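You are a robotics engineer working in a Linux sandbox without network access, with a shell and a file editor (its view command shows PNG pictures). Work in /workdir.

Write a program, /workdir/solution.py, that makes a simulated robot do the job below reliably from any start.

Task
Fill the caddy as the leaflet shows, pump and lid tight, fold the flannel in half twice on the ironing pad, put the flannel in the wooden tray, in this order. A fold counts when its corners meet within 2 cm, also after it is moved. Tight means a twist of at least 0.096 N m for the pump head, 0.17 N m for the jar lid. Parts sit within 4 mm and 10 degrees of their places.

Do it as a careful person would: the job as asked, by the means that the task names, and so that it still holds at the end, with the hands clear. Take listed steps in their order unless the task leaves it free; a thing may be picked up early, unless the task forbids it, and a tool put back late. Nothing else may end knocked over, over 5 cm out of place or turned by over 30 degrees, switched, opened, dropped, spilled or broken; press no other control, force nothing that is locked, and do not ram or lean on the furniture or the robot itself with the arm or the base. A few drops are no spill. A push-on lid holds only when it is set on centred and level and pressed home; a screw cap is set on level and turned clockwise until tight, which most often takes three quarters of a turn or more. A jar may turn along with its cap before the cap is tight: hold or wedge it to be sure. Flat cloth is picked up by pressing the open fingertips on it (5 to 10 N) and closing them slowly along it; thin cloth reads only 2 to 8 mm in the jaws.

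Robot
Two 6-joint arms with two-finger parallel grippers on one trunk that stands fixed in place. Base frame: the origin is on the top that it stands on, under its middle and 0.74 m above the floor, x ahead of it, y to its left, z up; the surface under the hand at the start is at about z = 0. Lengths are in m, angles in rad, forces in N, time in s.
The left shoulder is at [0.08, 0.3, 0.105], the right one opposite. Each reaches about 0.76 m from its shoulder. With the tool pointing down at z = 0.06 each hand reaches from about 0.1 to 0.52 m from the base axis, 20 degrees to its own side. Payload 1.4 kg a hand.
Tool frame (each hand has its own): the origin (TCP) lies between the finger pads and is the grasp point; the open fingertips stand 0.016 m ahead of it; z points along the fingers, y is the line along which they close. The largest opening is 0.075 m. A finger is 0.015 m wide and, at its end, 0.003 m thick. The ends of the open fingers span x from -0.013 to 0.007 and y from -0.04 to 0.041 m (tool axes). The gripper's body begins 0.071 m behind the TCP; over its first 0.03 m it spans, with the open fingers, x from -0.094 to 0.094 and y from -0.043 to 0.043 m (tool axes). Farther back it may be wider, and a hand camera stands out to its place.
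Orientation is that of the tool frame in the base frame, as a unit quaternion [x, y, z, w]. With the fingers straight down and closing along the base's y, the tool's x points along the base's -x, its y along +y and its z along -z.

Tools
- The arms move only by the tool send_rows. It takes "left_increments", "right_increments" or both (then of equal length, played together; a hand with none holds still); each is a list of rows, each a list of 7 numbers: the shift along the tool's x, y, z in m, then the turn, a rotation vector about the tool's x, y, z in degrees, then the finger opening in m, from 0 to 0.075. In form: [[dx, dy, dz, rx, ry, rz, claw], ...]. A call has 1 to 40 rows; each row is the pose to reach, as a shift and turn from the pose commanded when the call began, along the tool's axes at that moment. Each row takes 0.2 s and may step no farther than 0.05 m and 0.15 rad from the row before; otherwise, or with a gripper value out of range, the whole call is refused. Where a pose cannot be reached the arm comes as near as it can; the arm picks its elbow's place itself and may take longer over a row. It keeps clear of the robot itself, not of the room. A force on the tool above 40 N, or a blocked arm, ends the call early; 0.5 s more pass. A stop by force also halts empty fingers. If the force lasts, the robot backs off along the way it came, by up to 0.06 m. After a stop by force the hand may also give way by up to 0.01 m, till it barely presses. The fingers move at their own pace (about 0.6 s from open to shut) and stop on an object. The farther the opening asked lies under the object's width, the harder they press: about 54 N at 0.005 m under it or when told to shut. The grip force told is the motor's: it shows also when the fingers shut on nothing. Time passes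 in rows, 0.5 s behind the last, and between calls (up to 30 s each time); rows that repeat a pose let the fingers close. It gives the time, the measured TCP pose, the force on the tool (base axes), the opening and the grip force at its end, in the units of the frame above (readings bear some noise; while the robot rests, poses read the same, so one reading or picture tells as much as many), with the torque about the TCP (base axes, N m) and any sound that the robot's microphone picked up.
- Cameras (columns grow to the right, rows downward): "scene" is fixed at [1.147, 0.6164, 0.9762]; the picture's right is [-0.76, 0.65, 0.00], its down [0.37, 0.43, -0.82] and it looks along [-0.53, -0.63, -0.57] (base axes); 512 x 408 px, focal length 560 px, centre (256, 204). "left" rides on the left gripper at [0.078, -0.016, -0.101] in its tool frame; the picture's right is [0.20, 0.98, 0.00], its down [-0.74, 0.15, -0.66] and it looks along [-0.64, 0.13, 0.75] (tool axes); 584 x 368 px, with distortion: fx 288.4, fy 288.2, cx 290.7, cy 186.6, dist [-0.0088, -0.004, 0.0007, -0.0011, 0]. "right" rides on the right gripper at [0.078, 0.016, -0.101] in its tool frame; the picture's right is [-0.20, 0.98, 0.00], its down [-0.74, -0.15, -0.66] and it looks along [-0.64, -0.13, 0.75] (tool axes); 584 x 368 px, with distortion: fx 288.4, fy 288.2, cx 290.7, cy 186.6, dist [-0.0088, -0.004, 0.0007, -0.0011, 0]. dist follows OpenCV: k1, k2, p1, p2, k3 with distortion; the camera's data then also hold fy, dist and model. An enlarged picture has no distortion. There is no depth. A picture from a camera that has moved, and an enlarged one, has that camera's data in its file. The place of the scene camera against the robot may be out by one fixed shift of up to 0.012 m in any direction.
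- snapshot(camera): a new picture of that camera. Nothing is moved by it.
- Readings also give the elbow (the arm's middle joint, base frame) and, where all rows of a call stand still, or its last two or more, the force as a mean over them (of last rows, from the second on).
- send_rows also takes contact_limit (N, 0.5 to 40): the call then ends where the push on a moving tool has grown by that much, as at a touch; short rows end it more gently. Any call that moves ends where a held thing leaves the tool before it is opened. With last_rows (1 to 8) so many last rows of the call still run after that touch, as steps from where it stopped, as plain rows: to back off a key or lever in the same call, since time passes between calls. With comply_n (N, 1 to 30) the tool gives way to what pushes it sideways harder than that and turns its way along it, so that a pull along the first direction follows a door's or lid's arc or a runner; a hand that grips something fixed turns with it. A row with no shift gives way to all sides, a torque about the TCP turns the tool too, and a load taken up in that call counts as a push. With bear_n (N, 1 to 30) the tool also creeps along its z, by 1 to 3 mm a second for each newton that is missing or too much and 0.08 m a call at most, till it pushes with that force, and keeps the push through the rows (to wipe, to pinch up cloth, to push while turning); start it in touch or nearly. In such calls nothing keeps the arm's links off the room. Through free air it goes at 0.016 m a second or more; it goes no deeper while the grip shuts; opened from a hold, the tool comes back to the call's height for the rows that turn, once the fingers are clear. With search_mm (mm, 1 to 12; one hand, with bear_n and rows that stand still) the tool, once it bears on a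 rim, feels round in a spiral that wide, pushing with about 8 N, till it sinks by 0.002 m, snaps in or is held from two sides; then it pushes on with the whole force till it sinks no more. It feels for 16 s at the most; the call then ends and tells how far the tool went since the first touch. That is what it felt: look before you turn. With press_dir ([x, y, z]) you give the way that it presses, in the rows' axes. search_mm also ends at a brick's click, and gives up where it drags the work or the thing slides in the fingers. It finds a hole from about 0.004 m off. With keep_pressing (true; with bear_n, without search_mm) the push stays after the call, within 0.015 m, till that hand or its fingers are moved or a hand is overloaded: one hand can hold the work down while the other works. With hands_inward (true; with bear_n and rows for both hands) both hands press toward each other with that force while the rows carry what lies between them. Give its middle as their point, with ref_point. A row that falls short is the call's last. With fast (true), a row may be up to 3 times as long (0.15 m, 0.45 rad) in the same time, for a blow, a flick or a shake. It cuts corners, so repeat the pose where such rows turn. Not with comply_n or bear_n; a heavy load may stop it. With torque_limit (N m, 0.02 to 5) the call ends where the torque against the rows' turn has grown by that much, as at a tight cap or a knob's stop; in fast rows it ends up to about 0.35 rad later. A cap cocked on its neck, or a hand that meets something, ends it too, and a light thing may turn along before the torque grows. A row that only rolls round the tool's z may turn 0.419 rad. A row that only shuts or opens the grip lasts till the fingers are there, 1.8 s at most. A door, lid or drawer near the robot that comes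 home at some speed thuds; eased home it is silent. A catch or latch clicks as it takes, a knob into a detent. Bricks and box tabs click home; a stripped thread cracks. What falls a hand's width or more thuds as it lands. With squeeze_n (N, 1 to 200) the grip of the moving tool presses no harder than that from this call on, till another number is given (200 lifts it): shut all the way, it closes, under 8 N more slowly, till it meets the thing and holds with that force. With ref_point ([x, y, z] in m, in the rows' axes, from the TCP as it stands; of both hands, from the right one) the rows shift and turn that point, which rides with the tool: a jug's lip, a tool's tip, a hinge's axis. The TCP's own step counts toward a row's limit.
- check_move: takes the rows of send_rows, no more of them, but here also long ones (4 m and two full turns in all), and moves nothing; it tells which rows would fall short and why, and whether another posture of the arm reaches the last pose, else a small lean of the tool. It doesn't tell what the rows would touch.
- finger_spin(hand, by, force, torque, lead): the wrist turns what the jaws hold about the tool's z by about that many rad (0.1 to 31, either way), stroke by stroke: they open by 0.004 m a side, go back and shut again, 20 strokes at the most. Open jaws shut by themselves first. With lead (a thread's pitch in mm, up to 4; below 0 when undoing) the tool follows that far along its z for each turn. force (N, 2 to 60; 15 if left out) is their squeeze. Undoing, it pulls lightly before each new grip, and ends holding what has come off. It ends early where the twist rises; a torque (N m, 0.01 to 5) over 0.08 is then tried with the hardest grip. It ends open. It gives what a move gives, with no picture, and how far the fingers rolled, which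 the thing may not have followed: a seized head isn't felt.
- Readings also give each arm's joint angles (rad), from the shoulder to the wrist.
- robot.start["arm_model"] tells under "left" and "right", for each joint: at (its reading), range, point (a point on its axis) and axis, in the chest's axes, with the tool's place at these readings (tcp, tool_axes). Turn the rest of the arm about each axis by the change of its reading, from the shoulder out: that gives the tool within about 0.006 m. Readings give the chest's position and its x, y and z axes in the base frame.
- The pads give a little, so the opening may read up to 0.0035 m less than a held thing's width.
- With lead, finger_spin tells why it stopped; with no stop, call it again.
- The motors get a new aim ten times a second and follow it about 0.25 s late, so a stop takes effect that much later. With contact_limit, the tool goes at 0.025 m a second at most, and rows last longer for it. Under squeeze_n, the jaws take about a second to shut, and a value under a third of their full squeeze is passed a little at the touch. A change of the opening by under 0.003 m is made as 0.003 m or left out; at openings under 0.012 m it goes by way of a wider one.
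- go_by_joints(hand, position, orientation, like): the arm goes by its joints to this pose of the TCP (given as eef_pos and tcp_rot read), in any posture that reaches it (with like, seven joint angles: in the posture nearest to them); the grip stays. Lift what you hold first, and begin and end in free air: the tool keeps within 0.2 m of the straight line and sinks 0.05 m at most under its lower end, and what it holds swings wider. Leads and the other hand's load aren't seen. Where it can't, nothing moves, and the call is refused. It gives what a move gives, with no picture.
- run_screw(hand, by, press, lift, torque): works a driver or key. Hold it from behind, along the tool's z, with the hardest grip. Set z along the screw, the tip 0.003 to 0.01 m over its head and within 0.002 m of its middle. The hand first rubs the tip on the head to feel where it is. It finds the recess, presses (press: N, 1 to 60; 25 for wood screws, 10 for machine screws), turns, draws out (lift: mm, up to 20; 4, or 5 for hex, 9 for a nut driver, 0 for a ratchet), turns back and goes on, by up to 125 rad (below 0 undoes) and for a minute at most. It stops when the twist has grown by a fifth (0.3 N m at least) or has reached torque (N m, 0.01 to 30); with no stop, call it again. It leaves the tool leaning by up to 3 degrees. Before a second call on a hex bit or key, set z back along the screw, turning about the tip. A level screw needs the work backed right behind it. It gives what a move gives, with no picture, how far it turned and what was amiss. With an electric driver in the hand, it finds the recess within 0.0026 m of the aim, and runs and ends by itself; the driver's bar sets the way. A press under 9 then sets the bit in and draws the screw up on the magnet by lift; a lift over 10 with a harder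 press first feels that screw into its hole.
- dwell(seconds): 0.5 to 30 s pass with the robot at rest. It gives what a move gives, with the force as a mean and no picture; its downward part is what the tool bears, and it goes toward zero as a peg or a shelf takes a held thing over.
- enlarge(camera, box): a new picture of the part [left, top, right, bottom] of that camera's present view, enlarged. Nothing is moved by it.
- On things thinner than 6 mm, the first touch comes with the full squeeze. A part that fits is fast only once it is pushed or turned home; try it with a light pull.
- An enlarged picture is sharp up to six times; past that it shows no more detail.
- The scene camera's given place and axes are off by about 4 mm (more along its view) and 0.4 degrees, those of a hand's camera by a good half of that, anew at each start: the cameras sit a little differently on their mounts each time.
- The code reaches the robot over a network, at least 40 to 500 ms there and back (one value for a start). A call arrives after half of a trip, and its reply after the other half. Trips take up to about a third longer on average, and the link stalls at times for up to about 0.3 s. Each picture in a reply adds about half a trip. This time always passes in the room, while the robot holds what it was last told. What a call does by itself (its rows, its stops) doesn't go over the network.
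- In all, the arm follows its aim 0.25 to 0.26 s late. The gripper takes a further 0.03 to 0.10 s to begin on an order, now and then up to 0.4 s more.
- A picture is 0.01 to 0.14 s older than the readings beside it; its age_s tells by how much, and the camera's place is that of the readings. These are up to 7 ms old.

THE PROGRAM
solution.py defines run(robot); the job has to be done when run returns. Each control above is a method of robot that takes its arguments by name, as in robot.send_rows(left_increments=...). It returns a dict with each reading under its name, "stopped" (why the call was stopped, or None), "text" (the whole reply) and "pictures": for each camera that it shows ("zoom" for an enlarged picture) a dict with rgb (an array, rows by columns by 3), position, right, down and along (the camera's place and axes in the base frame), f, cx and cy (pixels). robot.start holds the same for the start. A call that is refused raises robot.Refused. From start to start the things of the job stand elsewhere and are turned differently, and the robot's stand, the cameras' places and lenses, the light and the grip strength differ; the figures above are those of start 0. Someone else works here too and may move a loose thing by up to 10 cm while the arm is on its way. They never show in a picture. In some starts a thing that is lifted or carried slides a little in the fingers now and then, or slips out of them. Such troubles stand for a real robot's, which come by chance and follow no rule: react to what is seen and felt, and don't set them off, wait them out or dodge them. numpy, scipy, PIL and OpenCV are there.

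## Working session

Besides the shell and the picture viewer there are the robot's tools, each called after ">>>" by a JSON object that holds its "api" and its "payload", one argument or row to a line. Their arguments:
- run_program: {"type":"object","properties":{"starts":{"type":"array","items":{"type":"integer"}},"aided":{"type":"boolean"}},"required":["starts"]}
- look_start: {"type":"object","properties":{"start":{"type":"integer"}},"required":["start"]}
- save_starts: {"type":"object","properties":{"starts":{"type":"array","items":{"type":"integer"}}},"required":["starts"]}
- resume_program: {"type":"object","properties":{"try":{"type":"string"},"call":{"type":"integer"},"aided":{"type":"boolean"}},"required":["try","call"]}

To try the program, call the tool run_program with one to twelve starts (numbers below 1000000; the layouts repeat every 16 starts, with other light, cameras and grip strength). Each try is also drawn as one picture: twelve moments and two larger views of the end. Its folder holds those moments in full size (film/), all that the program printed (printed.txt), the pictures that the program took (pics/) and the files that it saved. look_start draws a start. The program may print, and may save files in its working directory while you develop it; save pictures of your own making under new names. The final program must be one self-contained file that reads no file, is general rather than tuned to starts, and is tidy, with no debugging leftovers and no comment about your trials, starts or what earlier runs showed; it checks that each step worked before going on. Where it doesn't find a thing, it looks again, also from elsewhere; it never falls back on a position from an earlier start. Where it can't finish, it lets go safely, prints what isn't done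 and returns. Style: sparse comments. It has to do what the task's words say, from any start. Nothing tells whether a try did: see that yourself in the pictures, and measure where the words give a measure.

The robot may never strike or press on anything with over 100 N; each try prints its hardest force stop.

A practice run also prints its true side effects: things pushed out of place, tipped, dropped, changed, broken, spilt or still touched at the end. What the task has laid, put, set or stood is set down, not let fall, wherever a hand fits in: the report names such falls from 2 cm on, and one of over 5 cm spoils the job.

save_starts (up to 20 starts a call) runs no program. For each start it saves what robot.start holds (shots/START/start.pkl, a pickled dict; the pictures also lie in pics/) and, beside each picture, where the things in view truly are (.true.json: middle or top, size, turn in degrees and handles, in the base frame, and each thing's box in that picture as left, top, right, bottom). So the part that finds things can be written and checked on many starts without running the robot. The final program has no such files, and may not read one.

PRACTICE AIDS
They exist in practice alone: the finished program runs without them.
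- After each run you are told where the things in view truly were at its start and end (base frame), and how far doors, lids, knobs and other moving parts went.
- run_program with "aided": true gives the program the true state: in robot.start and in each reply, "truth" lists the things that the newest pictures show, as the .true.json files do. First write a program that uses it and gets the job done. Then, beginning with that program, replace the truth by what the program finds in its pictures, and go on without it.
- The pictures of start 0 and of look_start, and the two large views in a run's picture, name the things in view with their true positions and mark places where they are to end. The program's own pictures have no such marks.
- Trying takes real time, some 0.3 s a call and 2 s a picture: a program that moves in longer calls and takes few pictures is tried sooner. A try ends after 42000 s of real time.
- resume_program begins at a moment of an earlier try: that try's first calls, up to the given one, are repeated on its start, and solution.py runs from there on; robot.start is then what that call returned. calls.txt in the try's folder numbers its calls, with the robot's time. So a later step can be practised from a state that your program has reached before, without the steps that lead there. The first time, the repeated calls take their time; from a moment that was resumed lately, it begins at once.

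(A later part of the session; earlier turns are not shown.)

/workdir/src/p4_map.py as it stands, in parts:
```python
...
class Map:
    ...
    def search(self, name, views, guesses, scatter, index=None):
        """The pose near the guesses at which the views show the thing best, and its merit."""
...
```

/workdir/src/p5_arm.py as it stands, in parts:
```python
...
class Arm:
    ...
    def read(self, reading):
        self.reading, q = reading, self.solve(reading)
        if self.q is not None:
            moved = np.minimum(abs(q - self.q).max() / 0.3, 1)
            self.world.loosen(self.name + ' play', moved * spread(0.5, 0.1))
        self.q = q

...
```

```bash
cd /workdir; cat dev/res.sh; ls runs/051_start176; cat runs/051_start176/log.txt | cut -c1-200; dev/res.sh 051 'F1|SEC|OV|PU|SH|SQU|!!'
```

```text
#!/bin/bash
cd /workdir; date; for d in $(ls -d runs/$1_* | sort -t t -k3 -n); do echo "${d##*start} $(grep -E "@ ($2)|Trace|Error|Trouble" $d/log.txt | sed 's/^[^@]*@//' | tr '\n' ' ')"; done
calls.txt
ckpt106.pkl
ckpt118.pkl
ckpt12.pkl
ckpt39.pkl
ckpt53.pkl
ckpt6.pkl
ckpt83.pkl
film
film.png
log.txt
look001.jpg
look001.pkl
look002.jpg
look002.pkl
look003.jpg
look003.pkl
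look004.jpg
look004.pkl
look005.jpg
look005.pkl
look006.jpg
look006.pkl
look007.jpg
look007.pkl
look008.jpg
look008.pkl
look009.jpg
look009.pkl
look010.jpg
look010.pkl
look011.jpg
look011.pkl
look012.jpg
look012.pkl
look013.jpg
look013.pkl
look014.jpg
look014.pkl
look015.jpg
look015.pkl
look016.jpg
look016.pkl
look017.jpg
look017.pkl
look018.jpg
look018.pkl
look019.jpg
look019.pkl
look020.jpg
look020.pkl
look021.jpg
look021.pkl
pics
printed.txt
shot012.pkl
shot039.pkl
shot053.pkl
shot083.pkl
shot106.pkl
shot118.pkl
shots.jpg
solution.py
[0 0] > survey
[3 13]    send_rows 13 {} r p[ 314.  -288.7  177.5] F[ 0.6 -1.4  1. ] M[ 0.04 -0.03  0.03] w75.1 g0  
[5 13] look#1 cpu 0.5  cad9 fla10 pad10 lea10 bot8 lid9 dis8 res10 hol8 tea8 jar7 soa8 blo9 sha7 pum7 || cad9 fla10 pad10 lea9 lid2 dis6 res9 hol6 tea8 jar6 soa6 blo10 sha6 fin10 ERR bottle[-5  1  0] 
[6 13] look#2 cpu 0.8  cad10 fla10 pad10 lea10 bot8 dis8 res10 hol8 tea8 jar6 soa8 blo9 sha7 pum6 lid9 || cad9 fla10 pad10 lea9 dis6 res9 hol6 tea8 jar6 soa6 blo10 sha6 lid2 fin10 || cad9 fla10 pad9 t
[6 13] < survey None cpu 10.5
[6 13] CKPT 6 survey
[7 20]    send_rows 7 {} l p[251.5 299.1 136.3] F[1.9 0.1 1.1] M[-0.02  0.03 -0.05] w75.1 g0  
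[8 22]    send_rows 6 {} r p[ 198.  -345.   141.5] F[ 1.5 -0.9  2.7] M[-0.03 -0.02  0.02] w75.1 g0  
[10 22] look#3 cpu 0.5  cad8 fla10 pad9 lea10 dis7 res8 hol6 tea7 jar6 soa7 blo9 sha6 pum4 lid2 fin10 || cad9 fla10 pad9 tra8 lea10 bot7 dis7 res9 hol8 tea7 jar8 soa8 blo9 sha7 pum8 lid9 ERR bottle[-6
[12 22] # flat [[480,-384,26],[459,-103,27],[176,-119,25],[197,-400,25]]
[12 22] CKPT 12 
[12 22] > first_fold
[13 29]    send_rows 11 {} r p[ 290.9 -295.1  100.5] F[-0.1 -2.2  1.5] M[-0.01  0.09  0.01] w50.0 g0  
[15 29] look#4 cpu 0.3  fla10 pad9 res9 hol4 tea7 jar4 blo7 sha0 fin10 || cad10 fla10 pad10 tra9 lea10 res10 tea8 jar7 soa10 sha7 ERR bottle[-6  1  0] jar[-4  1  0] holder[-5  1 -1] tealight[-4  2  0]
[16 34]    send_rows 9 {} r p[ 461.6 -342.5   81.9] F[-5.5  1.4 -2.2] M[-0.01 -0.03  0.02] w57.0 g0  
[18 34] look#5 cpu 0.3  cad9 fla10 pad10 lea10 dis4 res9 hol5 tea5 soa7 sha6 fin10 || cad10 fla10 pad9 tra9 lea10 res10 tea8 jar7 soa10 sha7 ERR bottle[-6  1  0] jar[-4  1  0] holder[-5  1 -1] tealigh
[19 41]    send_rows 23 {} l p[273.1 -76.2  93.1] F[-0.7  1.1  0. ] M[ 0.03  0.04 -0.01] w50.0 g0  
[21 41] look#6 cpu 1.9  cad8 fla10 pad9 tra8 lea10 dis8 soa8 sha7 fin10 || cad10 fla10 pad9 tra8 lea10 res10 tea9 jar7 soa10 sha7 ERR bottle[-6  0  0] jar[-4  1  0] holder[-5  1 -1] tealight[-5  1  0]
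[22 50]    send_rows 17 {} l p[ 435.1 -119.4   83.4] F[ 6.5 -6.8  1.5] M[ 0.07 -0.03 -0.02] w67.0 g0  
[24 50] look#7 cpu 0.3  fla9 pad9 dis8 soa6 sha9 fin10 || cad10 fla10 pad9 tra9 lea10 res10 tea9 jar7 soa10 sha7 ERR bottle[-6  0  0] jar[-5  0  0] holder[-5  1 -1] tealight[-5  2  0] shade[-5  1 -1] 
[25 54]    send_rows 6 {} l p[ 437.2 -115.7   53.6] F[ 3.9 -3.6  1.9] M[ 0.04  0.01 -0.05] w67.0 g0  
[26 55]    send_rows 1 {} l p[ 437.7 -113.7   47.1] F[ 1.9 -2.9  0.8] M[0.02 0.03 0.  ] w67.0 g0  
[27 56]    send_rows 1 {} l p[ 437.9 -113.7   51. ] F[ 5.4 -6.2  0.5] M[0.02 0.01 0.02] w67.0 g0  
[28 59]    send_rows 8 {'bear_n': 6, 'press_dir': [0.46, 0.07, 0.89], 'squeeze_n': 40} l p[ 437.1 -114.1   45.5] F[ 0.8 -2.1  5.4] M[0.08 0.05 0.01] w67.0 g0  
[29 62]    send_rows 9 {'bear_n': 6, 'press_dir': [0.47, 0.08, 0.88], 'squeeze_n': 40} l p[ 422.3 -141.6   45.8] F[-5.5  7.5  3.3] M[ 0.02 -0.02 -0.04] w5.6 g44  
[29 62] @ nip l [-17,-26] w5.6
[30 64]    send_rows 7 {} r p[ 461.9 -340.7   48.7] F[-0.5 -0.2  1. ] M[0.06 0.   0.01] w57.0 g0  
[31 65]    send_rows 1 {} r p[ 461.  -341.    45.1] F[-0.6  0.3  0.9] M[ 0.   -0.03  0.01] w57.0 g0  
[32 66]    send_rows 1 {} r p[ 461.3 -342.7   44.9] F[-6.6  0.3 -1.7] M[ 0.02 -0.01 -0.03] w57.0 g0  
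[33 69]    send_rows 8 {'bear_n': 6, 'press_dir': [0.04, 0.03, 1.0], 'squeeze_n': 40} r p[ 463.3 -342.5   38.9] F[ 6.3 -0.9  5.4] M[-0.02  0.27 -0.06] w57.0 g0  
[34 72]    send_rows 8 {'bear_n': 6, 'press_dir': [0.04, 0.02, 1.0], 'squeeze_n': 40} r p[ 441.5 -342.8   39.7] F[ 0.4 -0.3  5.4] M[0.04 0.04 0.01] w4.4 g34  
[34 72] @ nip r [-20,1] w4.4
[35 72] look#8 cpu 0.2  cad10 pad10 tra8 lea10 res10 hol7 tea8 jar7 soa9 blo10 sha7 ERR bottle[-6  0  0] jar[-5  0  0] holder[-5  1 -1] tealight[-5  2  0] shade[-5  1 -1] dish[-5  2  0] rest[-4  1  0]
[36 74]    send_rows 1 {} l p[ 422.6 -141.1   47.5] F[-1.8  2.   0.7] M[ 0.04 -0.05  0.05] w5.6 g34 r p[ 437.7 -341.5   40.7] F[-1.8  1.5  0.6] M[ 0.04 -0.1  -0.02] w4.4 g34  
[37 77]    send_rows 8 {} l p[482.1 -82.1  48.6] F[-4.4  2.4 -1.4] M[ 0.   -0.04  0.05] w5.6 g34 r p[ 500.5 -291.4   48. ] F[-3.4  0.9 -1.3] M[ 0.02 -0.1   0.  ] w4.4 g34  
[38 78]    send_rows 2 {} l p[488.6 -79.5  57.1] F[-6.5  2.6 -1.8] M[ 0.01 -0.08  0.05] w5.6 g34 r p[ 504.8 -289.2   52.9] F[-2.6 -0.3 -0.6] M[-0.01 -0.1   0.03] w4.4 g34  
[39 78] # held [[518,-331,38],[497,-86,40],[246,-76,22],[271,-355,25]]
[39 78] CKPT 39 
[39 78] corner [265,-351,0] from guess [0,-6]
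[39 78] corner [242,-68,0] from guess [0,0]
[40 81]    send_rows 3 {} l p[471.8 -79.6  65.9] F[-3.5  2.9 -0.8] M[-0.01 -0.08 -0.02] w5.6 g34 r p[ 485.  -288.6   64.9] F[6.  0.3 2. ] M[ 0.01 -0.06 -0.03] w4.4 g34  
[41 86]    send_rows 19 {} l p[273.4 -91.3  54.8] F[ 1.5 -5.9  0. ] M[-0.06  0.05  0.05] w5.2 g31 r p[ 296.  -300.5   55.9] F[ 3.2 -0.5  1.9] M[0.   0.18 0.09] w4.4 g33  
[42 87]    send_rows 1 {} l p[273.  -91.2  56.6] F[ 0.5 -1.1  0. ] M[-0.09  0.03  0.06] w5.2 g31 r p[ 296.9 -300.5   56. ] F[-1.7 -0.1 -1.6] M[-0.03  0.07  0.04] w4.4 g34  
[43 88]    send_rows 1 {} l p[272.1 -92.6  58.1] F[ 1.  -1.6 -1. ] M[-0.11  0.05  0.04] w5.2 g30 r p[ 299.8 -302.1   59.4] F[-2.1  3.9 -2.1] M[-0.04  0.08 -0.09] w4.4 g33  
[44 88] look#9 cpu 0.1  cad10 pad10 tra8 lea10 res10 hol6 tea8 jar7 soa9 blo9 sha6 ERR bottle[-6  0  0] jar[-5  0  0] holder[-5  1 -1] tealight[-5  2  0] shade[-5  1 -1] dish[-5  2  0] rest[-4  1  0] 
[45 96]    send_rows 3 {} l p[271.7 -90.4  57.2] F[-0.4  0.7 -0.2] M[-0.04  0.   -0.02] w30.0 g0 r p[ 299.9 -302.8   59.7] F[0.  1.6 0.2] M[0.06 0.04 0.03] w30.3 g0  
[46 98]    send_rows 7 {} r p[ 279.4 -307.3  129.9] F[ 0.3  1.4 -1.9] M[-0.03 -0.05  0.06] w30.3 g0  
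[47 101]    send_rows 7 {} l p[253.6 -73.1 123.9] F[ 0.3  1.3 -1.9] M[-0.05  0.01  0.01] w30.0 g0  
[48 106]    send_rows 23 {} l p[250.9 302.8 145.5] F[ 2.3 -0.8  1.5] M[ 0.02 -0.01 -0.08] w30.0 g0  
[49 110]    send_rows 11 {} r p[ 202.5 -346.8  144.1] F[ 0.4 -1.5  0.8] M[0.05 0.   0.03] w30.3 g0  
[51 110] look#10 cpu 0.4  cad9 pad9 lea9 dis6 res9 hol5 tea7 jar6 sha5 || cad9 pad9 tra7 lea10 bot6 dis7 res9 hol8 tea7 jar8 soa8 blo9 sha7 pum8 lid9 ERR bottle[-6  0  0] jar[-5  0  0] holder[-5  1 -1
[53 110] # first_fold [[269,-340,31],[254,-76,43],[246,-76,23],[272,-355,25]]
[53 110] @ F1 [[2,-15],[-8,1]]
[53 110] CKPT 53 
[53 110] > second_fold [322,-208,0] [139,286]
[53 110] corner [265,-350,0] from guess [5,4]
[53 110] corner [247,-67,0] from guess [2,-2]
[54 116]    send_rows 10 {} r p[ 295.3 -124.7  107.5] F[-1.4 -3.9 -1.3] M[-0.04  0.01  0.01] w50.3 g0  
[56 116] look#11 cpu 0.4  cad8 pad9 tra6 bot3 dis6 res9 hol7 tea6 jar6 soa6 blo8 sha7 pum5 lid8 fin10 || cad10 pad10 tra9 lea10 res10 tea8 jar7 soa10 sha7 ERR bottle[-6  0  0] jar[-4  0  0] holder[-5 
[57 122]    send_rows 10 {} r p[ 319.7 -331.3   87.3] F[ 1.  -0.1 -0.3] M[-0.04  0.05 -0.01] w75.1 g0  
[59 122] look#12 cpu 0.3  cad8 pad7 dis5 res8 tea7 jar7 sha4 fin10 || cad10 pad10 tra9 lea10 res10 tea8 jar7 soa10 sha7 ERR bottle[-6  0  0] jar[-4  0  0] holder[-5  1 -1] tealight[-5  1  0] shade[-5 
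[60 126]    send_rows 7 {} r p[ 318.5 -330.8   55.7] F[-0.4  0.2  1.2] M[-0.06  0.03 -0.04] w75.1 g0  
[61 127]    send_rows 1 {} r p[ 317.  -328.6   51.4] F[ 3.7 -1.8  0.6] M[0.   0.07 0.05] w75.1 g0  
[62 128]    send_rows 1 {} r p[ 316.9 -329.9   50.5] F[0.2 0.  0.6] M[-0.05  0.   -0.01] w75.1 g0  
[63 131]    send_rows 8 {'bear_n': 8, 'press_dir': [0.03, -0.06, 1.0], 'squeeze_n': 40} r p[ 317.1 -330.    40.7] F[2.1 0.7 8.6] M[-0.18  0.03  0.01] w74.7 g0  
[64 134]    send_rows 10 {'bear_n': 8, 'press_dir': [0.03, -0.06, 1.0], 'squeeze_n': 40} r p[ 316.7 -298.6   41.9] F[-2.5 -3.1 11.5] M[ 0.09 -0.06  0.08] w11.1 g33  
[64 134] @ nip r [1,30] w11.1
[65 134] look#13 cpu 0.1  cad10 pad10 tra8 lea10 res10 hol7 tea9 jar7 soa10 blo9 sha7 ERR bottle[-6  0  0] jar[-4  0  0] holder[-5  1 -1] tealight[-5  1  0] shade[-5  1 -1] dish[-5  2  0] rest[-4  1  
[66 137]    send_rows 2 {} r p[ 318.2 -298.6   45.8] F[ 1.3 -2.6  5.3] M[ 0.08 -0.01  0.04] w8.5 g31  
[67 139]    send_rows 2 {} r p[ 315.8 -308.3   50.5] F[-1.8  1.8  0.2] M[ 0.   -0.02  0.  ] w7.4 g30  
[68 142]    send_rows 12 {} l p[271.9  -9.9  89.9] F[-3.   3.9 -2. ] M[ 0.   -0.01 -0.04] w30.0 g0  
[70 142] look#14 cpu 0.1  pad9 tra9 || cad10 pad10 tra9 lea10 res10 tea8 jar7 soa10 sha7 ERR bottle[-6  0  0] jar[-4  0  0] holder[-5  1 -1] tealight[-5  2  0] shade[-5  1 -1] dish[-5  2  0] rest[-4  
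[70 142] corner [243,-79,0] from guess [-5,3]
[71 147]    send_rows 12 {} l p[252.3 298.7 141.6] F[ 2.8 -0.1  2.9] M[0.   0.01 0.05] w30.0 g0  
[72 149]    send_rows 3 {} r p[ 313.3 -291.8   61.3] F[-1.4 -0.2 -2.2] M[ 0.04 -0.02  0.03] w7.0 g28  
[73 153]    send_rows 16 {} r p[ 290.7 -106.9   60.1] F[-1.5 -2.7 -0.3] M[0.13 0.02 0.1 ] w6.7 g32  
[74 154]    send_rows 1 {} r p[ 292.4 -105.    62.1] F[ 1.2  1.5 -0.5] M[0.06 0.08 0.08] w6.7 g31  
[75 156]    send_rows 1 {} r p[ 292.1 -104.4   62.8] F[-0.7 -0.8 -1. ] M[0.12 0.06 0.11] w6.7 g31  
[76 156] look#15 cpu 0.1  cad10 pad10 tra9 lea10 res10 hol6 tea8 jar7 soa9 blo9 sha6 ERR bottle[-6  0  0] jar[-4  0  0] holder[-5  1 -1] tealight[-4  2  0] shade[-5  1 -1] dish[-5  2  0] rest[-4  1  0
[77 158]    send_rows 3 {} r p[ 292.8 -103.5   63.8] F[ 0.  -0.3 -0.3] M[0.02 0.03 0.  ] w29.6 g0  
[78 161]    send_rows 10 {} r p[269.1 -69.6 160.6] F[ 0.4 -0.4 -2.8] M[ 0.04  0.04 -0.03] w29.6 g0  
[79 165]    send_rows 11 {} r p[ 200.2 -344.2  141.6] F[ 1.5 -0.2  1.6] M[-0.07  0.03 -0.06] w29.6 g0  
[81 165] look#16 cpu 0.3  cad8 pad9 lea10 dis5 res9 hol5 tea7 jar6 sha4 || cad9 pad9 tra7 lea10 bot7 dis7 res8 hol8 tea7 jar8 soa8 blo9 sha7 pum9 lid9 ERR bottle[-6  0  0] jar[-4  0  0] holder[-5  1 -
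[83 165] # second_fold [[252,-79,44],[251,-79,38],[246,-78,25],[251,-86,49]]
[83 165] @ SEC [[-4,-3],[1,-1],[2,-1],[1,6]] **9**
[83 165] CKPT 83 
[83 165] > to_tray
[84 172]    send_rows 14 {} l p[279.7 -71.2  95.6] F[-1.6  1.8  0.1] M[ 0.08 -0.06  0.  ] w75.1 g0  
[86 172] look#17 cpu 0.3  pad8 tra10 dis6 res6 hol5 tea5 jar4 soa5 sha6 fin10 || cad10 pad10 tra9 lea10 res10 tea8 jar7 soa10 sha7 ERR bottle[-6  1  0] jar[-4  1  0] holder[-5  1 -1] tealight[-4  2  0
[87 176]    send_rows 8 {} l p[ 281.1 -100.4   59.2] F[-0.3  0.7  1. ] M[ 0.05 -0.02 -0.05] w75.1 g0  
[88 178]    send_rows 1 {} l p[ 281.7 -102.2   57.6] F[-2.5  2.7  2.1] M[ 0.11 -0.05  0.  ] w74.7 g0  
[89 179]    send_rows 2 {} l p[ 280.7 -105.4   55.2] F[-1.7  1.7  2.4] M[ 0.1  -0.02  0.01] w74.7 g0  
[90 180]    send_rows 1 {} l p[ 281.  -107.3   53.8] F[-1.3  1.7  1.9] M[ 0.12 -0.05  0.  ] w74.7 g0  
[91 181]    send_rows 1 {} l p[ 280.8 -107.5   54. ] F[ 2.3 -1.1  2.9] M[ 0.13  0.   -0.01] w74.7 g0  
[92 181] @ OV 10
[93 181] @ PU [9,10,9,2] z [22,38,44,52] 9
[94 186]    send_rows 9 {'squeeze_n': 40} l p[278.6 -94.   56.2] F[-1.2  2.2  0.3] M[ 0.   -0.03  0.03] w13.7 g8  
[95 188]    send_rows 2 {'squeeze_n': 40} l p[279.1 -95.   58.9] F[ 2.6 -4.5  0.9] M[0.11 0.1  0.07] w10.0 g32  
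[95 188] @ SH l35 w10.0 [-1,-16,40]
[96 190]    send_rows 3 {} l p[274.8 -87.4  79.4] F[ 3.9 -4.8  0.1] M[ 0.07  0.07 -0.03] w9.6 g34  
[97 194]    send_rows 12 {} l p[207.4  43.4 172.6] F[ 4.1 -0.9  1.5] M[0.17 0.1  0.  ] w9.6 g34  
[98 194] look#18 cpu 0.0  pad10 tra9 ERR bottle[-6  1  0] jar[-4  1  0] holder[-5  1 -1] tealight[-4  2  0] shade[-5  2 -1] dish[-5  2  0] rest[-4  2  0] soap[-3  2  0] lid[-5  1  0] caddy[-4  1  0] b
[99 199]    send_rows 16 {} l p[216.6 118.4  41.3] F[-0.2 -0.7  4. ] M[0.21 0.07 0.07] w9.6 g34  
[100 201]    send_rows 3 {} l p[215.4 116.4  43.9] F[-0.9  0.2  2.5] M[-0.04 -0.01  0.  ] w39.6 g0  
[101 204]    send_rows 7 {} l p[214.3 161.1 106.5] F[ 0.9 -1.4 -2.5] M[ 0.03 -0.01  0.06] w39.6 g0  
[102 207]    send_rows 10 {} l p[252.9 298.3 141.5] F[ 1.4 -1.4 -0.2] M[-0.07  0.01  0.04] w39.6 g0  
[104 207] look#19 cpu 0.4  cad8 pad9 lea10 dis6 res9 hol6 tea6 jar6 sha4 || cad9 pad9 tra8 lea10 bot6 dis7 res9 hol8 tea7 jar8 soa8 blo9 sha7 pum9 lid9 ERR bottle[-6  1  0] jar[-4  1  0] holder[-5  1 
[106 207] # to_tray [[187,147,32],[189,147,26],[188,138,8],[184,137,38]]
[106 207] @ TO_ [[2,4],[1,-5],[-1,-5],[-2,6]] **11**
[106 207] CKPT 106 
[106 207] > square
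[107 214]    send_rows 13 {} l p[199.3 -23.4  76.2] F[-0.4  1.5 -0.9] M[0.04 0.02 0.  ] w1.9 g0  
[109 214] look#20 cpu 0.1  pad8 tra10 || pad10 tra9 ERR bottle[-6  0  0] jar[-4  1  0] holder[-5  1 -1] tealight[-4  2  0] shade[-5  2 -1] dish[-5  2  0] rest[-4  2  0] soap[-4  2  0] lid[-5  1  0] ca
[110 218]    send_rows 6 {} l p[198.  -26.5  58.9] F[-1.4  5.  -2.4] M[-0.08  0.01 -0.02] w1.9 g0  
[110 218]    stroke0 miss [ 2.1 -0.5  3.1]
[111 220]    send_rows 6 {} l p[195.8 -27.3  31.4] F[-0.8  1.8 -0.8] M[-0.01  0.    0.  ] w1.9 g0  
[111 220]    stroke miss [ 0.1 -0.9  2.6]
[112 223]    send_rows 10 {} l p[206.2  29.1  27.9] F[ 0. -1. -1.] M[-0.07  0.02 -0.04] w1.9 g0  
[113 226]    send_rows 9 {} l p[203.3  14.9  81.2] F[-1.2  1.8 -2.2] M[-0.04 -0.04  0.04] w1.9 g0  
[114 229]    send_rows 11 {} l p[252.9 297.3 141. ] F[1.5 0.  1.1] M[-0.05 -0.03  0.  ] w1.9 g0  
[116 229] look#21 cpu 0.3  cad8 pad9 lea10 dis5 res9 hol6 tea7 jar5 sha5 || cad9 pad9 tra8 lea10 bot6 dis7 res9 hol8 tea7 jar8 soa8 blo9 sha6 pum9 lid9 ERR bottle[-6  0  0] jar[-4  1  0] holder[-5  1 
[118 229] # square [[208,174,36],[207,165,26],[206,164,8],[203,165,40]]
[118 229] @ SQU [[0,3],[1,2],[1,-7],[-3,2]] **10**
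[118 229] CKPT 118 
[118 229] @ DONE
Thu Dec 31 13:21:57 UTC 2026
176  F1 [[2,-15],[-8,1]]  SEC [[-4,-3],[1,-1],[2,-1],[1,6]] **9**  OV 10  PU [9,10,9,2] z [22,38,44,52] 9  SH l35 w10.0 [-1,-16,40]  SQU [[0,3],[1,2],[1,-7],[-3,2]] **10** 
178  F1 [[9,-14],[-6,0]]  SEC [[-4,-2],[-2,-4],[-1,-2],[7,8]] **16**  OV 3  OV 10  PU [9,11,10,0] z [25,37,42,49] 14  SH l35 w9.2 [-1,-17,41]  SQU [[-5,3],[-2,-2],[1,-1],[6,0]] **12** 
180  F1 [[7,-13],[-8,2]]  SEC [[-7,3],[-2,3],[5,-10],[5,4]] **18**  OV 4  OV 4  OV 12  PU [14,15,27,13] z [21,37,40,50] 18  SH l51 w9.6 [-1,-15,42]  SQU [[-9,3],[-5,-3],[8,-3],[6,4]] **17** 
181  F1 [[6,-12],[-10,-1]]  SEC [[-7,1],[-1,1],[4,-10],[3,8]] **18**  OV 11  PU [11,11,22,4] z [25,37,44,48] 18  SH l49 w9.4 [0,-13,40]  SQU [[-6,1],[-2,-3],[5,-3],[3,5]] **11** 
182  F1 [[6,-17],[-8,2]]  SEC [[-2,-6],[2,-5],[-3,1],[3,11]] **18**  OV 7  OV 7  OV 8  PU [9,8,3,-6] z [25,37,40,47] 17  SH l45 w9.4 [-2,-14,41]  SQU [[-3,-5],[1,-4],[-1,0],[3,8]] **14** 
183  F1 [[5,-16],[-9,0]]  SEC [[-5,4],[2,2],[2,-10],[0,5]] **15**  OV 19  PU [10,12,24,9] z [25,33,39,49] 15  SH l49 w9.5 [-1,-15,41]  SQU [[-2,1],[2,-2],[1,-1],[-1,2]] **5** 
184  F1 [[2,-9],[-8,4]]  SEC [[2,4],[6,6],[-4,-12],[-5,3]] **21**  OV 17  PU [8,6,24,9] z [25,31,39,44] 21  SH l45 w9.1 [-1,-15,43]  SQU [[2,5],[5,3],[-3,-8],[-5,1]] **14** 
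185  F1 [[-1,-19],[-12,-6]]  SEC [[-2,-3],[6,-4],[-1,0],[-3,7]] **14**  OV 11  PU [11,13,8,1] z [24,38,42,48] 14  SH l55 w9.3 [0,-13,44]  SQU [[-2,-3],[5,-6],[0,-1],[-3,9]] **17** 
202  F1 [[13,-22],[-13,-7]]  SEC [[-5,2],[5,-6],[-7,1],[8,2]] **15**  OV 5  OV 6  OV 15  PU [9,19,12,11] z [25,39,40,52] 15  SH l49 w9.5 [-1,-13,41]  SQU [[-5,3],[5,-7],[-6,1],[7,3]] **14** 
205  F1 [[8,-19],[-9,-6]]  SEC [[-4,0],[3,-5],[-2,-2],[3,8]] **13**  OV 12  PU [9,14,11,1] z [24,34,39,50] 13  SH l45 w9.2 [-1,-16,41]  SQU [[-4,1],[2,-4],[-1,-4],[3,7]] **12** 
209  F1 [[6,-12],[-7,7]]  SEC [[-2,-2],[2,0],[-5,-3],[4,6]] **13**  OV 6  OV 10  PU [10,9,13,2] z [25,34,40,48] 13  SH l51 w9.0 [-1,-14,42]  SQU [[-3,0],[3,-3],[-3,-3],[4,7]] **12** 
211  F1 [[7,-12],[-9,1]]  SEC [[-5,1],[1,1],[0,-7],[4,6]] **14**  OV 6  OV 11  PU [12,13,20,7] z [24,36,44,48] 14  SH l47 w9.2 [0,-14,42]  SQU [[-5,3],[-1,-4],[1,-3],[4,4]] **10** 
```

```bash
cd /workdir; for r in 047 049 050; do echo $r; dev/res.sh $r 'F1|SEC|SQU' ; done; cat dev/xl.py | head -60
```

```text
047
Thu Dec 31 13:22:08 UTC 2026
156  F1 [[3,-11],[-10,8]]  SEC [[-3,0],[4,2],[1,-7],[-1,6]] **13** [82 128] Traceback (most recent call last): 
157  F1 [[5,-11],[-9,5]]  SEC [[-5,-2],[2,0],[0,-3],[2,6]] **10** [81 132] Traceback (most recent call last): 
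158  F1 [[6,-16],[-15,-1]]  SEC [[-3,-2],[10,-4],[-5,-2],[-1,8]] **16** [83 116] Traceback (most recent call last): 
159  F1 [[5,-15],[-13,-1]]  SEC [[-3,2],[6,0],[-3,-7],[0,5]] **12** [83 126] Traceback (most recent call last): 
160  F1 [[5,-16],[-16,-2]]  SEC [[-4,-1],[7,-2],[-2,-4],[-1,6]] **11** [82 141] Traceback (most recent call last): 
161  F1 [[-20,-4],[-10,14]]  SEC [[3,-14],[11,-3],[4,0],[-18,17]] **37** [85 151] Traceback (most recent call last): 
162  F1 [[9,-14],[-11,8]]  SEC [[-7,-1],[2,0],[2,-5],[3,7]] **13** [82 144] Traceback (most recent call last): 
163  F1 [[3,-14],[-11,0]]  SEC [[-2,-5],[8,-5],[-4,1],[-3,10]] **18** [81 136] Traceback (most recent call last): 
164  F1 [[5,-12],[-12,4]]  SEC [[-5,1],[4,0],[1,-8],[-1,7]] **14** [81 120] Traceback (most recent call last): 
165  F1 [[10,-15],[-6,5]]  SEC [[-2,-8],[2,-6],[-5,3],[5,10]] **19** [82 118] Traceback (most recent call last): 
166  F1 [[4,-14],[-16,3]]  SEC [[-4,-2],[8,-2],[-2,-2],[-2,7]] **13** [82 128] Traceback (most recent call last): 
167  F1 [[8,-12],[-10,6]]  SEC [[-4,-3],[3,-1],[-2,-3],[4,6]] **13** [83 128] Traceback (most recent call last): 
049
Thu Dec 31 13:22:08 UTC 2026
202  F1 [[10,-15],[-9,5]]  SEC [[-2,-4],[4,-4],[-6,1],[3,8]] **13**  SQU [[-2,-3],[4,-12],[-5,3],[3,11]] **23** 
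209  F1 [[9,-14],[-5,5]]  SEC [[-3,-2],[-1,-3],[-4,-2],[7,6]] **13**  SQU [[-6,0],[-1,-5],[-1,-2],[8,8]] **17** 
211  F1 [[8,-13],[-8,2]]  SEC [[-3,0],[2,-2],[-4,-4],[4,6]] **14**  SQU [[-4,3],[1,-3],[-2,-2],[5,2]] **9** 
050
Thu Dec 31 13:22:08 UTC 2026
176  F1 [[2,-13],[-8,4]]  SEC [[-2,-3],[3,-2],[-1,-3],[-1,8]] **11**  SQU [[6,-8],[4,-7],[-7,1],[-4,14]] **25** 
178  F1 [[9,-14],[-9,0]]  SEC [[-3,-2],[4,-5],[-4,1],[4,7]] **12**  SQU [[-4,0],[1,-6],[-3,1],[6,5]] **12** 
180  F1 [[8,-14],[-8,1]]  SEC [[-6,1],[-2,1],[2,-9],[5,6]] **15**  SQU [[-6,2],[-4,-3],[3,-5],[6,6]] **14** 
181  F1 [[6,-12],[-5,7]]  SEC [[-2,-3],[1,-1],[0,-3],[2,7]] **11**  SQU [[0,-2],[0,-2],[-1,-2],[1,5]] **8** 
182  F1 [[7,-17],[-8,-1]]  SEC [[-5,-1],[1,-2],[0,-4],[4,8]] **13**  SQU [[-2,0],[0,-3],[0,-2],[2,4]] **7** 
183  F1 [[7,-13],[-11,4]]  SEC [[-3,-6],[5,-5],[-4,1],[2,11]] **18**  SQU [[-4,-3],[4,-4],[-3,1],[3,5]] **10** 
184  F1 [[-2,-14],[-5,3]]  SEC [[-1,-3],[3,-2],[0,-2],[-3,7]] **12**  SQU [[1,-6],[5,-6],[2,-5],[-8,17]] **25** 
185  F1 [[-5,-15],[-7,-1]]  SEC [[-2,-6],[4,-8],[-6,6],[4,7]] **17**  SQU [[2,-13],[1,-9],[-7,11],[4,11]] **26** 
202  F1 [[16,-21],[-8,-2]]  SEC [[-6,5],[0,-2],[-4,-2],[10,-1]] **17**  SQU [[-3,5],[2,-4],[-8,-1],[8,0]] **16** 
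205  F1 [[9,-20],[-13,-3]]  SEC [[-6,2],[5,-1],[-2,-6],[2,6]] **13**  SQU [[-6,3],[5,-3],[0,-4],[1,4]] **13** 
209  F1 [[0,-10],[-7,7]]  SEC [[-5,-4],[-1,3],[6,-7],[0,8]] **16**  SQU [[-1,1],[-2,1],[5,-8],[-1,5]] **15** 
211  F1 [[9,-14],[-9,2]]  SEC [[-5,1],[1,-1],[0,-8],[5,7]] **16**  SQU [[-6,3],[-1,-3],[1,-4],[5,4]] **10** 

START=int(os.getcwd().split('start')[-1]) if 'start' in os.getcwd() else 0
def spread_(): c=tcorners();return 1000*norm(c[:,None,:2]-c[:,:2],axis=-1).max()
_shut=Flannel.shut
def shut(F,lip,lean):
    keep(F.eyes.hand(F.left).rgb,'hand');c=tcorners()[[2,1,0,3]]
    pad=STATE['truth'].get('ironing pad',dict(centre=0));v=F.axes[1]
    log('@ PU',I((c-pad.get('centre',pad.get('top')))@v-PAD),'z',I(c[:,2]),'%.0f'%spread_())
    _shut(F,lip,lean)
    log('@ SH l%d w%.1f'%(lean,F.left.width*1000),I(F.left.tip-lip(0,0)))
Flannel.shut=shut
_beyond=Outline.beyond
def beyond(O,p,o,lo,hi,reach=.035):
    r=_beyond(O,p,o,lo,hi,reach)
    if reach==.07: log('@ OV %.0f'%(13+r*1000))
    return r
Outline.beyond=beyond
_route=Arm.route
def route(a,g):
    p=_route(a,g)
    if a.held: f=(p@a.world.value[a.held])[:,2,3]*1000;log('   route %.0f/%.0f'%(f.max(),f[-1]))
    return p
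Arm.route=route
```

```bash
cd /workdir; cat > /tmp/o.py <<'E'
import numpy as np,re,glob,json,sys
from scipy.optimize import minimize
from scipy.stats import norm as N
D=[]
for r in sys.argv[1:]:
  for f in sorted(glob.glob('runs/%s_*/log.txt'%r)):
    t=open(f).read();g=lambda k:(lambda m:np.array(json.loads(m[1]),float) if m else None)(re.search(r'@ %s (\S+)'%k,t))
    F,S,Q=g('F1'),g('SEC'),g('SQU')
    if S is None: continue
    if r=='047': F[1,0]+=3;S[1,0]-=3
    D.append((r,f,F,S,Q if r=='051' else None))
sp=lambda P:np.linalg.norm(P[:,None]-P,axis=-1).max()
def ev(x):
    ru,lu,dv,su,sv=x;a=[];b=[];c=[]
    # ru/lu: far corners laid shorter; dv: both laid further right; su,sv: second fold landing
    d=np.array([[0,0],[lu,dv],[ru+su,-dv-sv],[su,-sv]])
    for r,f,F,S,Q in D:
        a.append(np.linalg.norm(F+[[-ru,dv],[-lu,dv]],axis=1).max());b.append(sp(S+d))
        if Q is not None:c.append(sp(Q+d*[1,.5]))
    return map(np.array,(a,b,c))
def cost(x,w):
    a,b,c=ev(x);p=lambda s:N.cdf((s-20)/2.5).mean()
    return w*p(a)+.8*p(b)+p(c)
for w in(0,.25,.5):
    x=minimize(cost,np.zeros(5),args=(w,),method='Powell').x
    print(w,x.round(1),cost(np.zeros(5),w).round(3),cost(x,w).round(3),[(s.mean().round(1),(s>=20).sum(),len(s)) for s in ev(x)])
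print([(s.mean().round(1),(s>=20).sum(),len(s)) for s in ev(np.zeros(5))])
E
python /tmp/o.py 051; python /tmp/o.py 047 049 050 051
```

```text
0 [ 1.4 -5.  -3.8 -3.8  3.4] 0.115 0.041 [(np.float64(19.5), np.int64(5), 12), (np.float64(13.6), np.int64(0), 12), (np.float64(11.6), np.int64(0), 12)]
0.25 [ 2.3 -5.9 -1.1 -5.2  0.7] 0.165 0.109 [(np.float64(16.7), np.int64(3), 12), (np.float64(14.0), np.int64(0), 12), (np.float64(11.6), np.int64(0), 12)]
0.5 [ 2.4 -5.4 -0.3 -4.7 -0.1] 0.215 0.161 [(np.float64(16.0), np.int64(2), 12), (np.float64(14.5), np.int64(0), 12), (np.float64(11.6), np.int64(0), 12)]
[(np.float64(16.4), np.int64(2), 12), (np.float64(15.3), np.int64(1), 12), (np.float64(12.4), np.int64(0), 12)]
0 [ 1.  -5.4 -1.9 -3.9  2.9] 0.1 0.051 [(np.float64(17.6), np.int64(6), 39), (np.float64(13.0), np.int64(1), 39), (np.float64(11.4), np.int64(0), 12)]
0.25 [ 1.6 -5.4 -0.4 -4.3  1.4] 0.14 0.098 [(np.float64(16.0), np.int64(5), 39), (np.float64(13.7), np.int64(1), 39), (np.float64(11.4), np.int64(0), 12)]
0.5 [ 1.9 -5.4  0.4 -4.6  0.9] 0.18 0.134 [(np.float64(15.3), np.int64(4), 39), (np.float64(14.1), np.int64(2), 39), (np.float64(11.5), np.int64(0), 12)]
[(np.float64(16.1), np.int64(5), 39), (np.float64(14.8), np.int64(2), 39), (np.float64(12.4), np.int64(0), 12)]
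```

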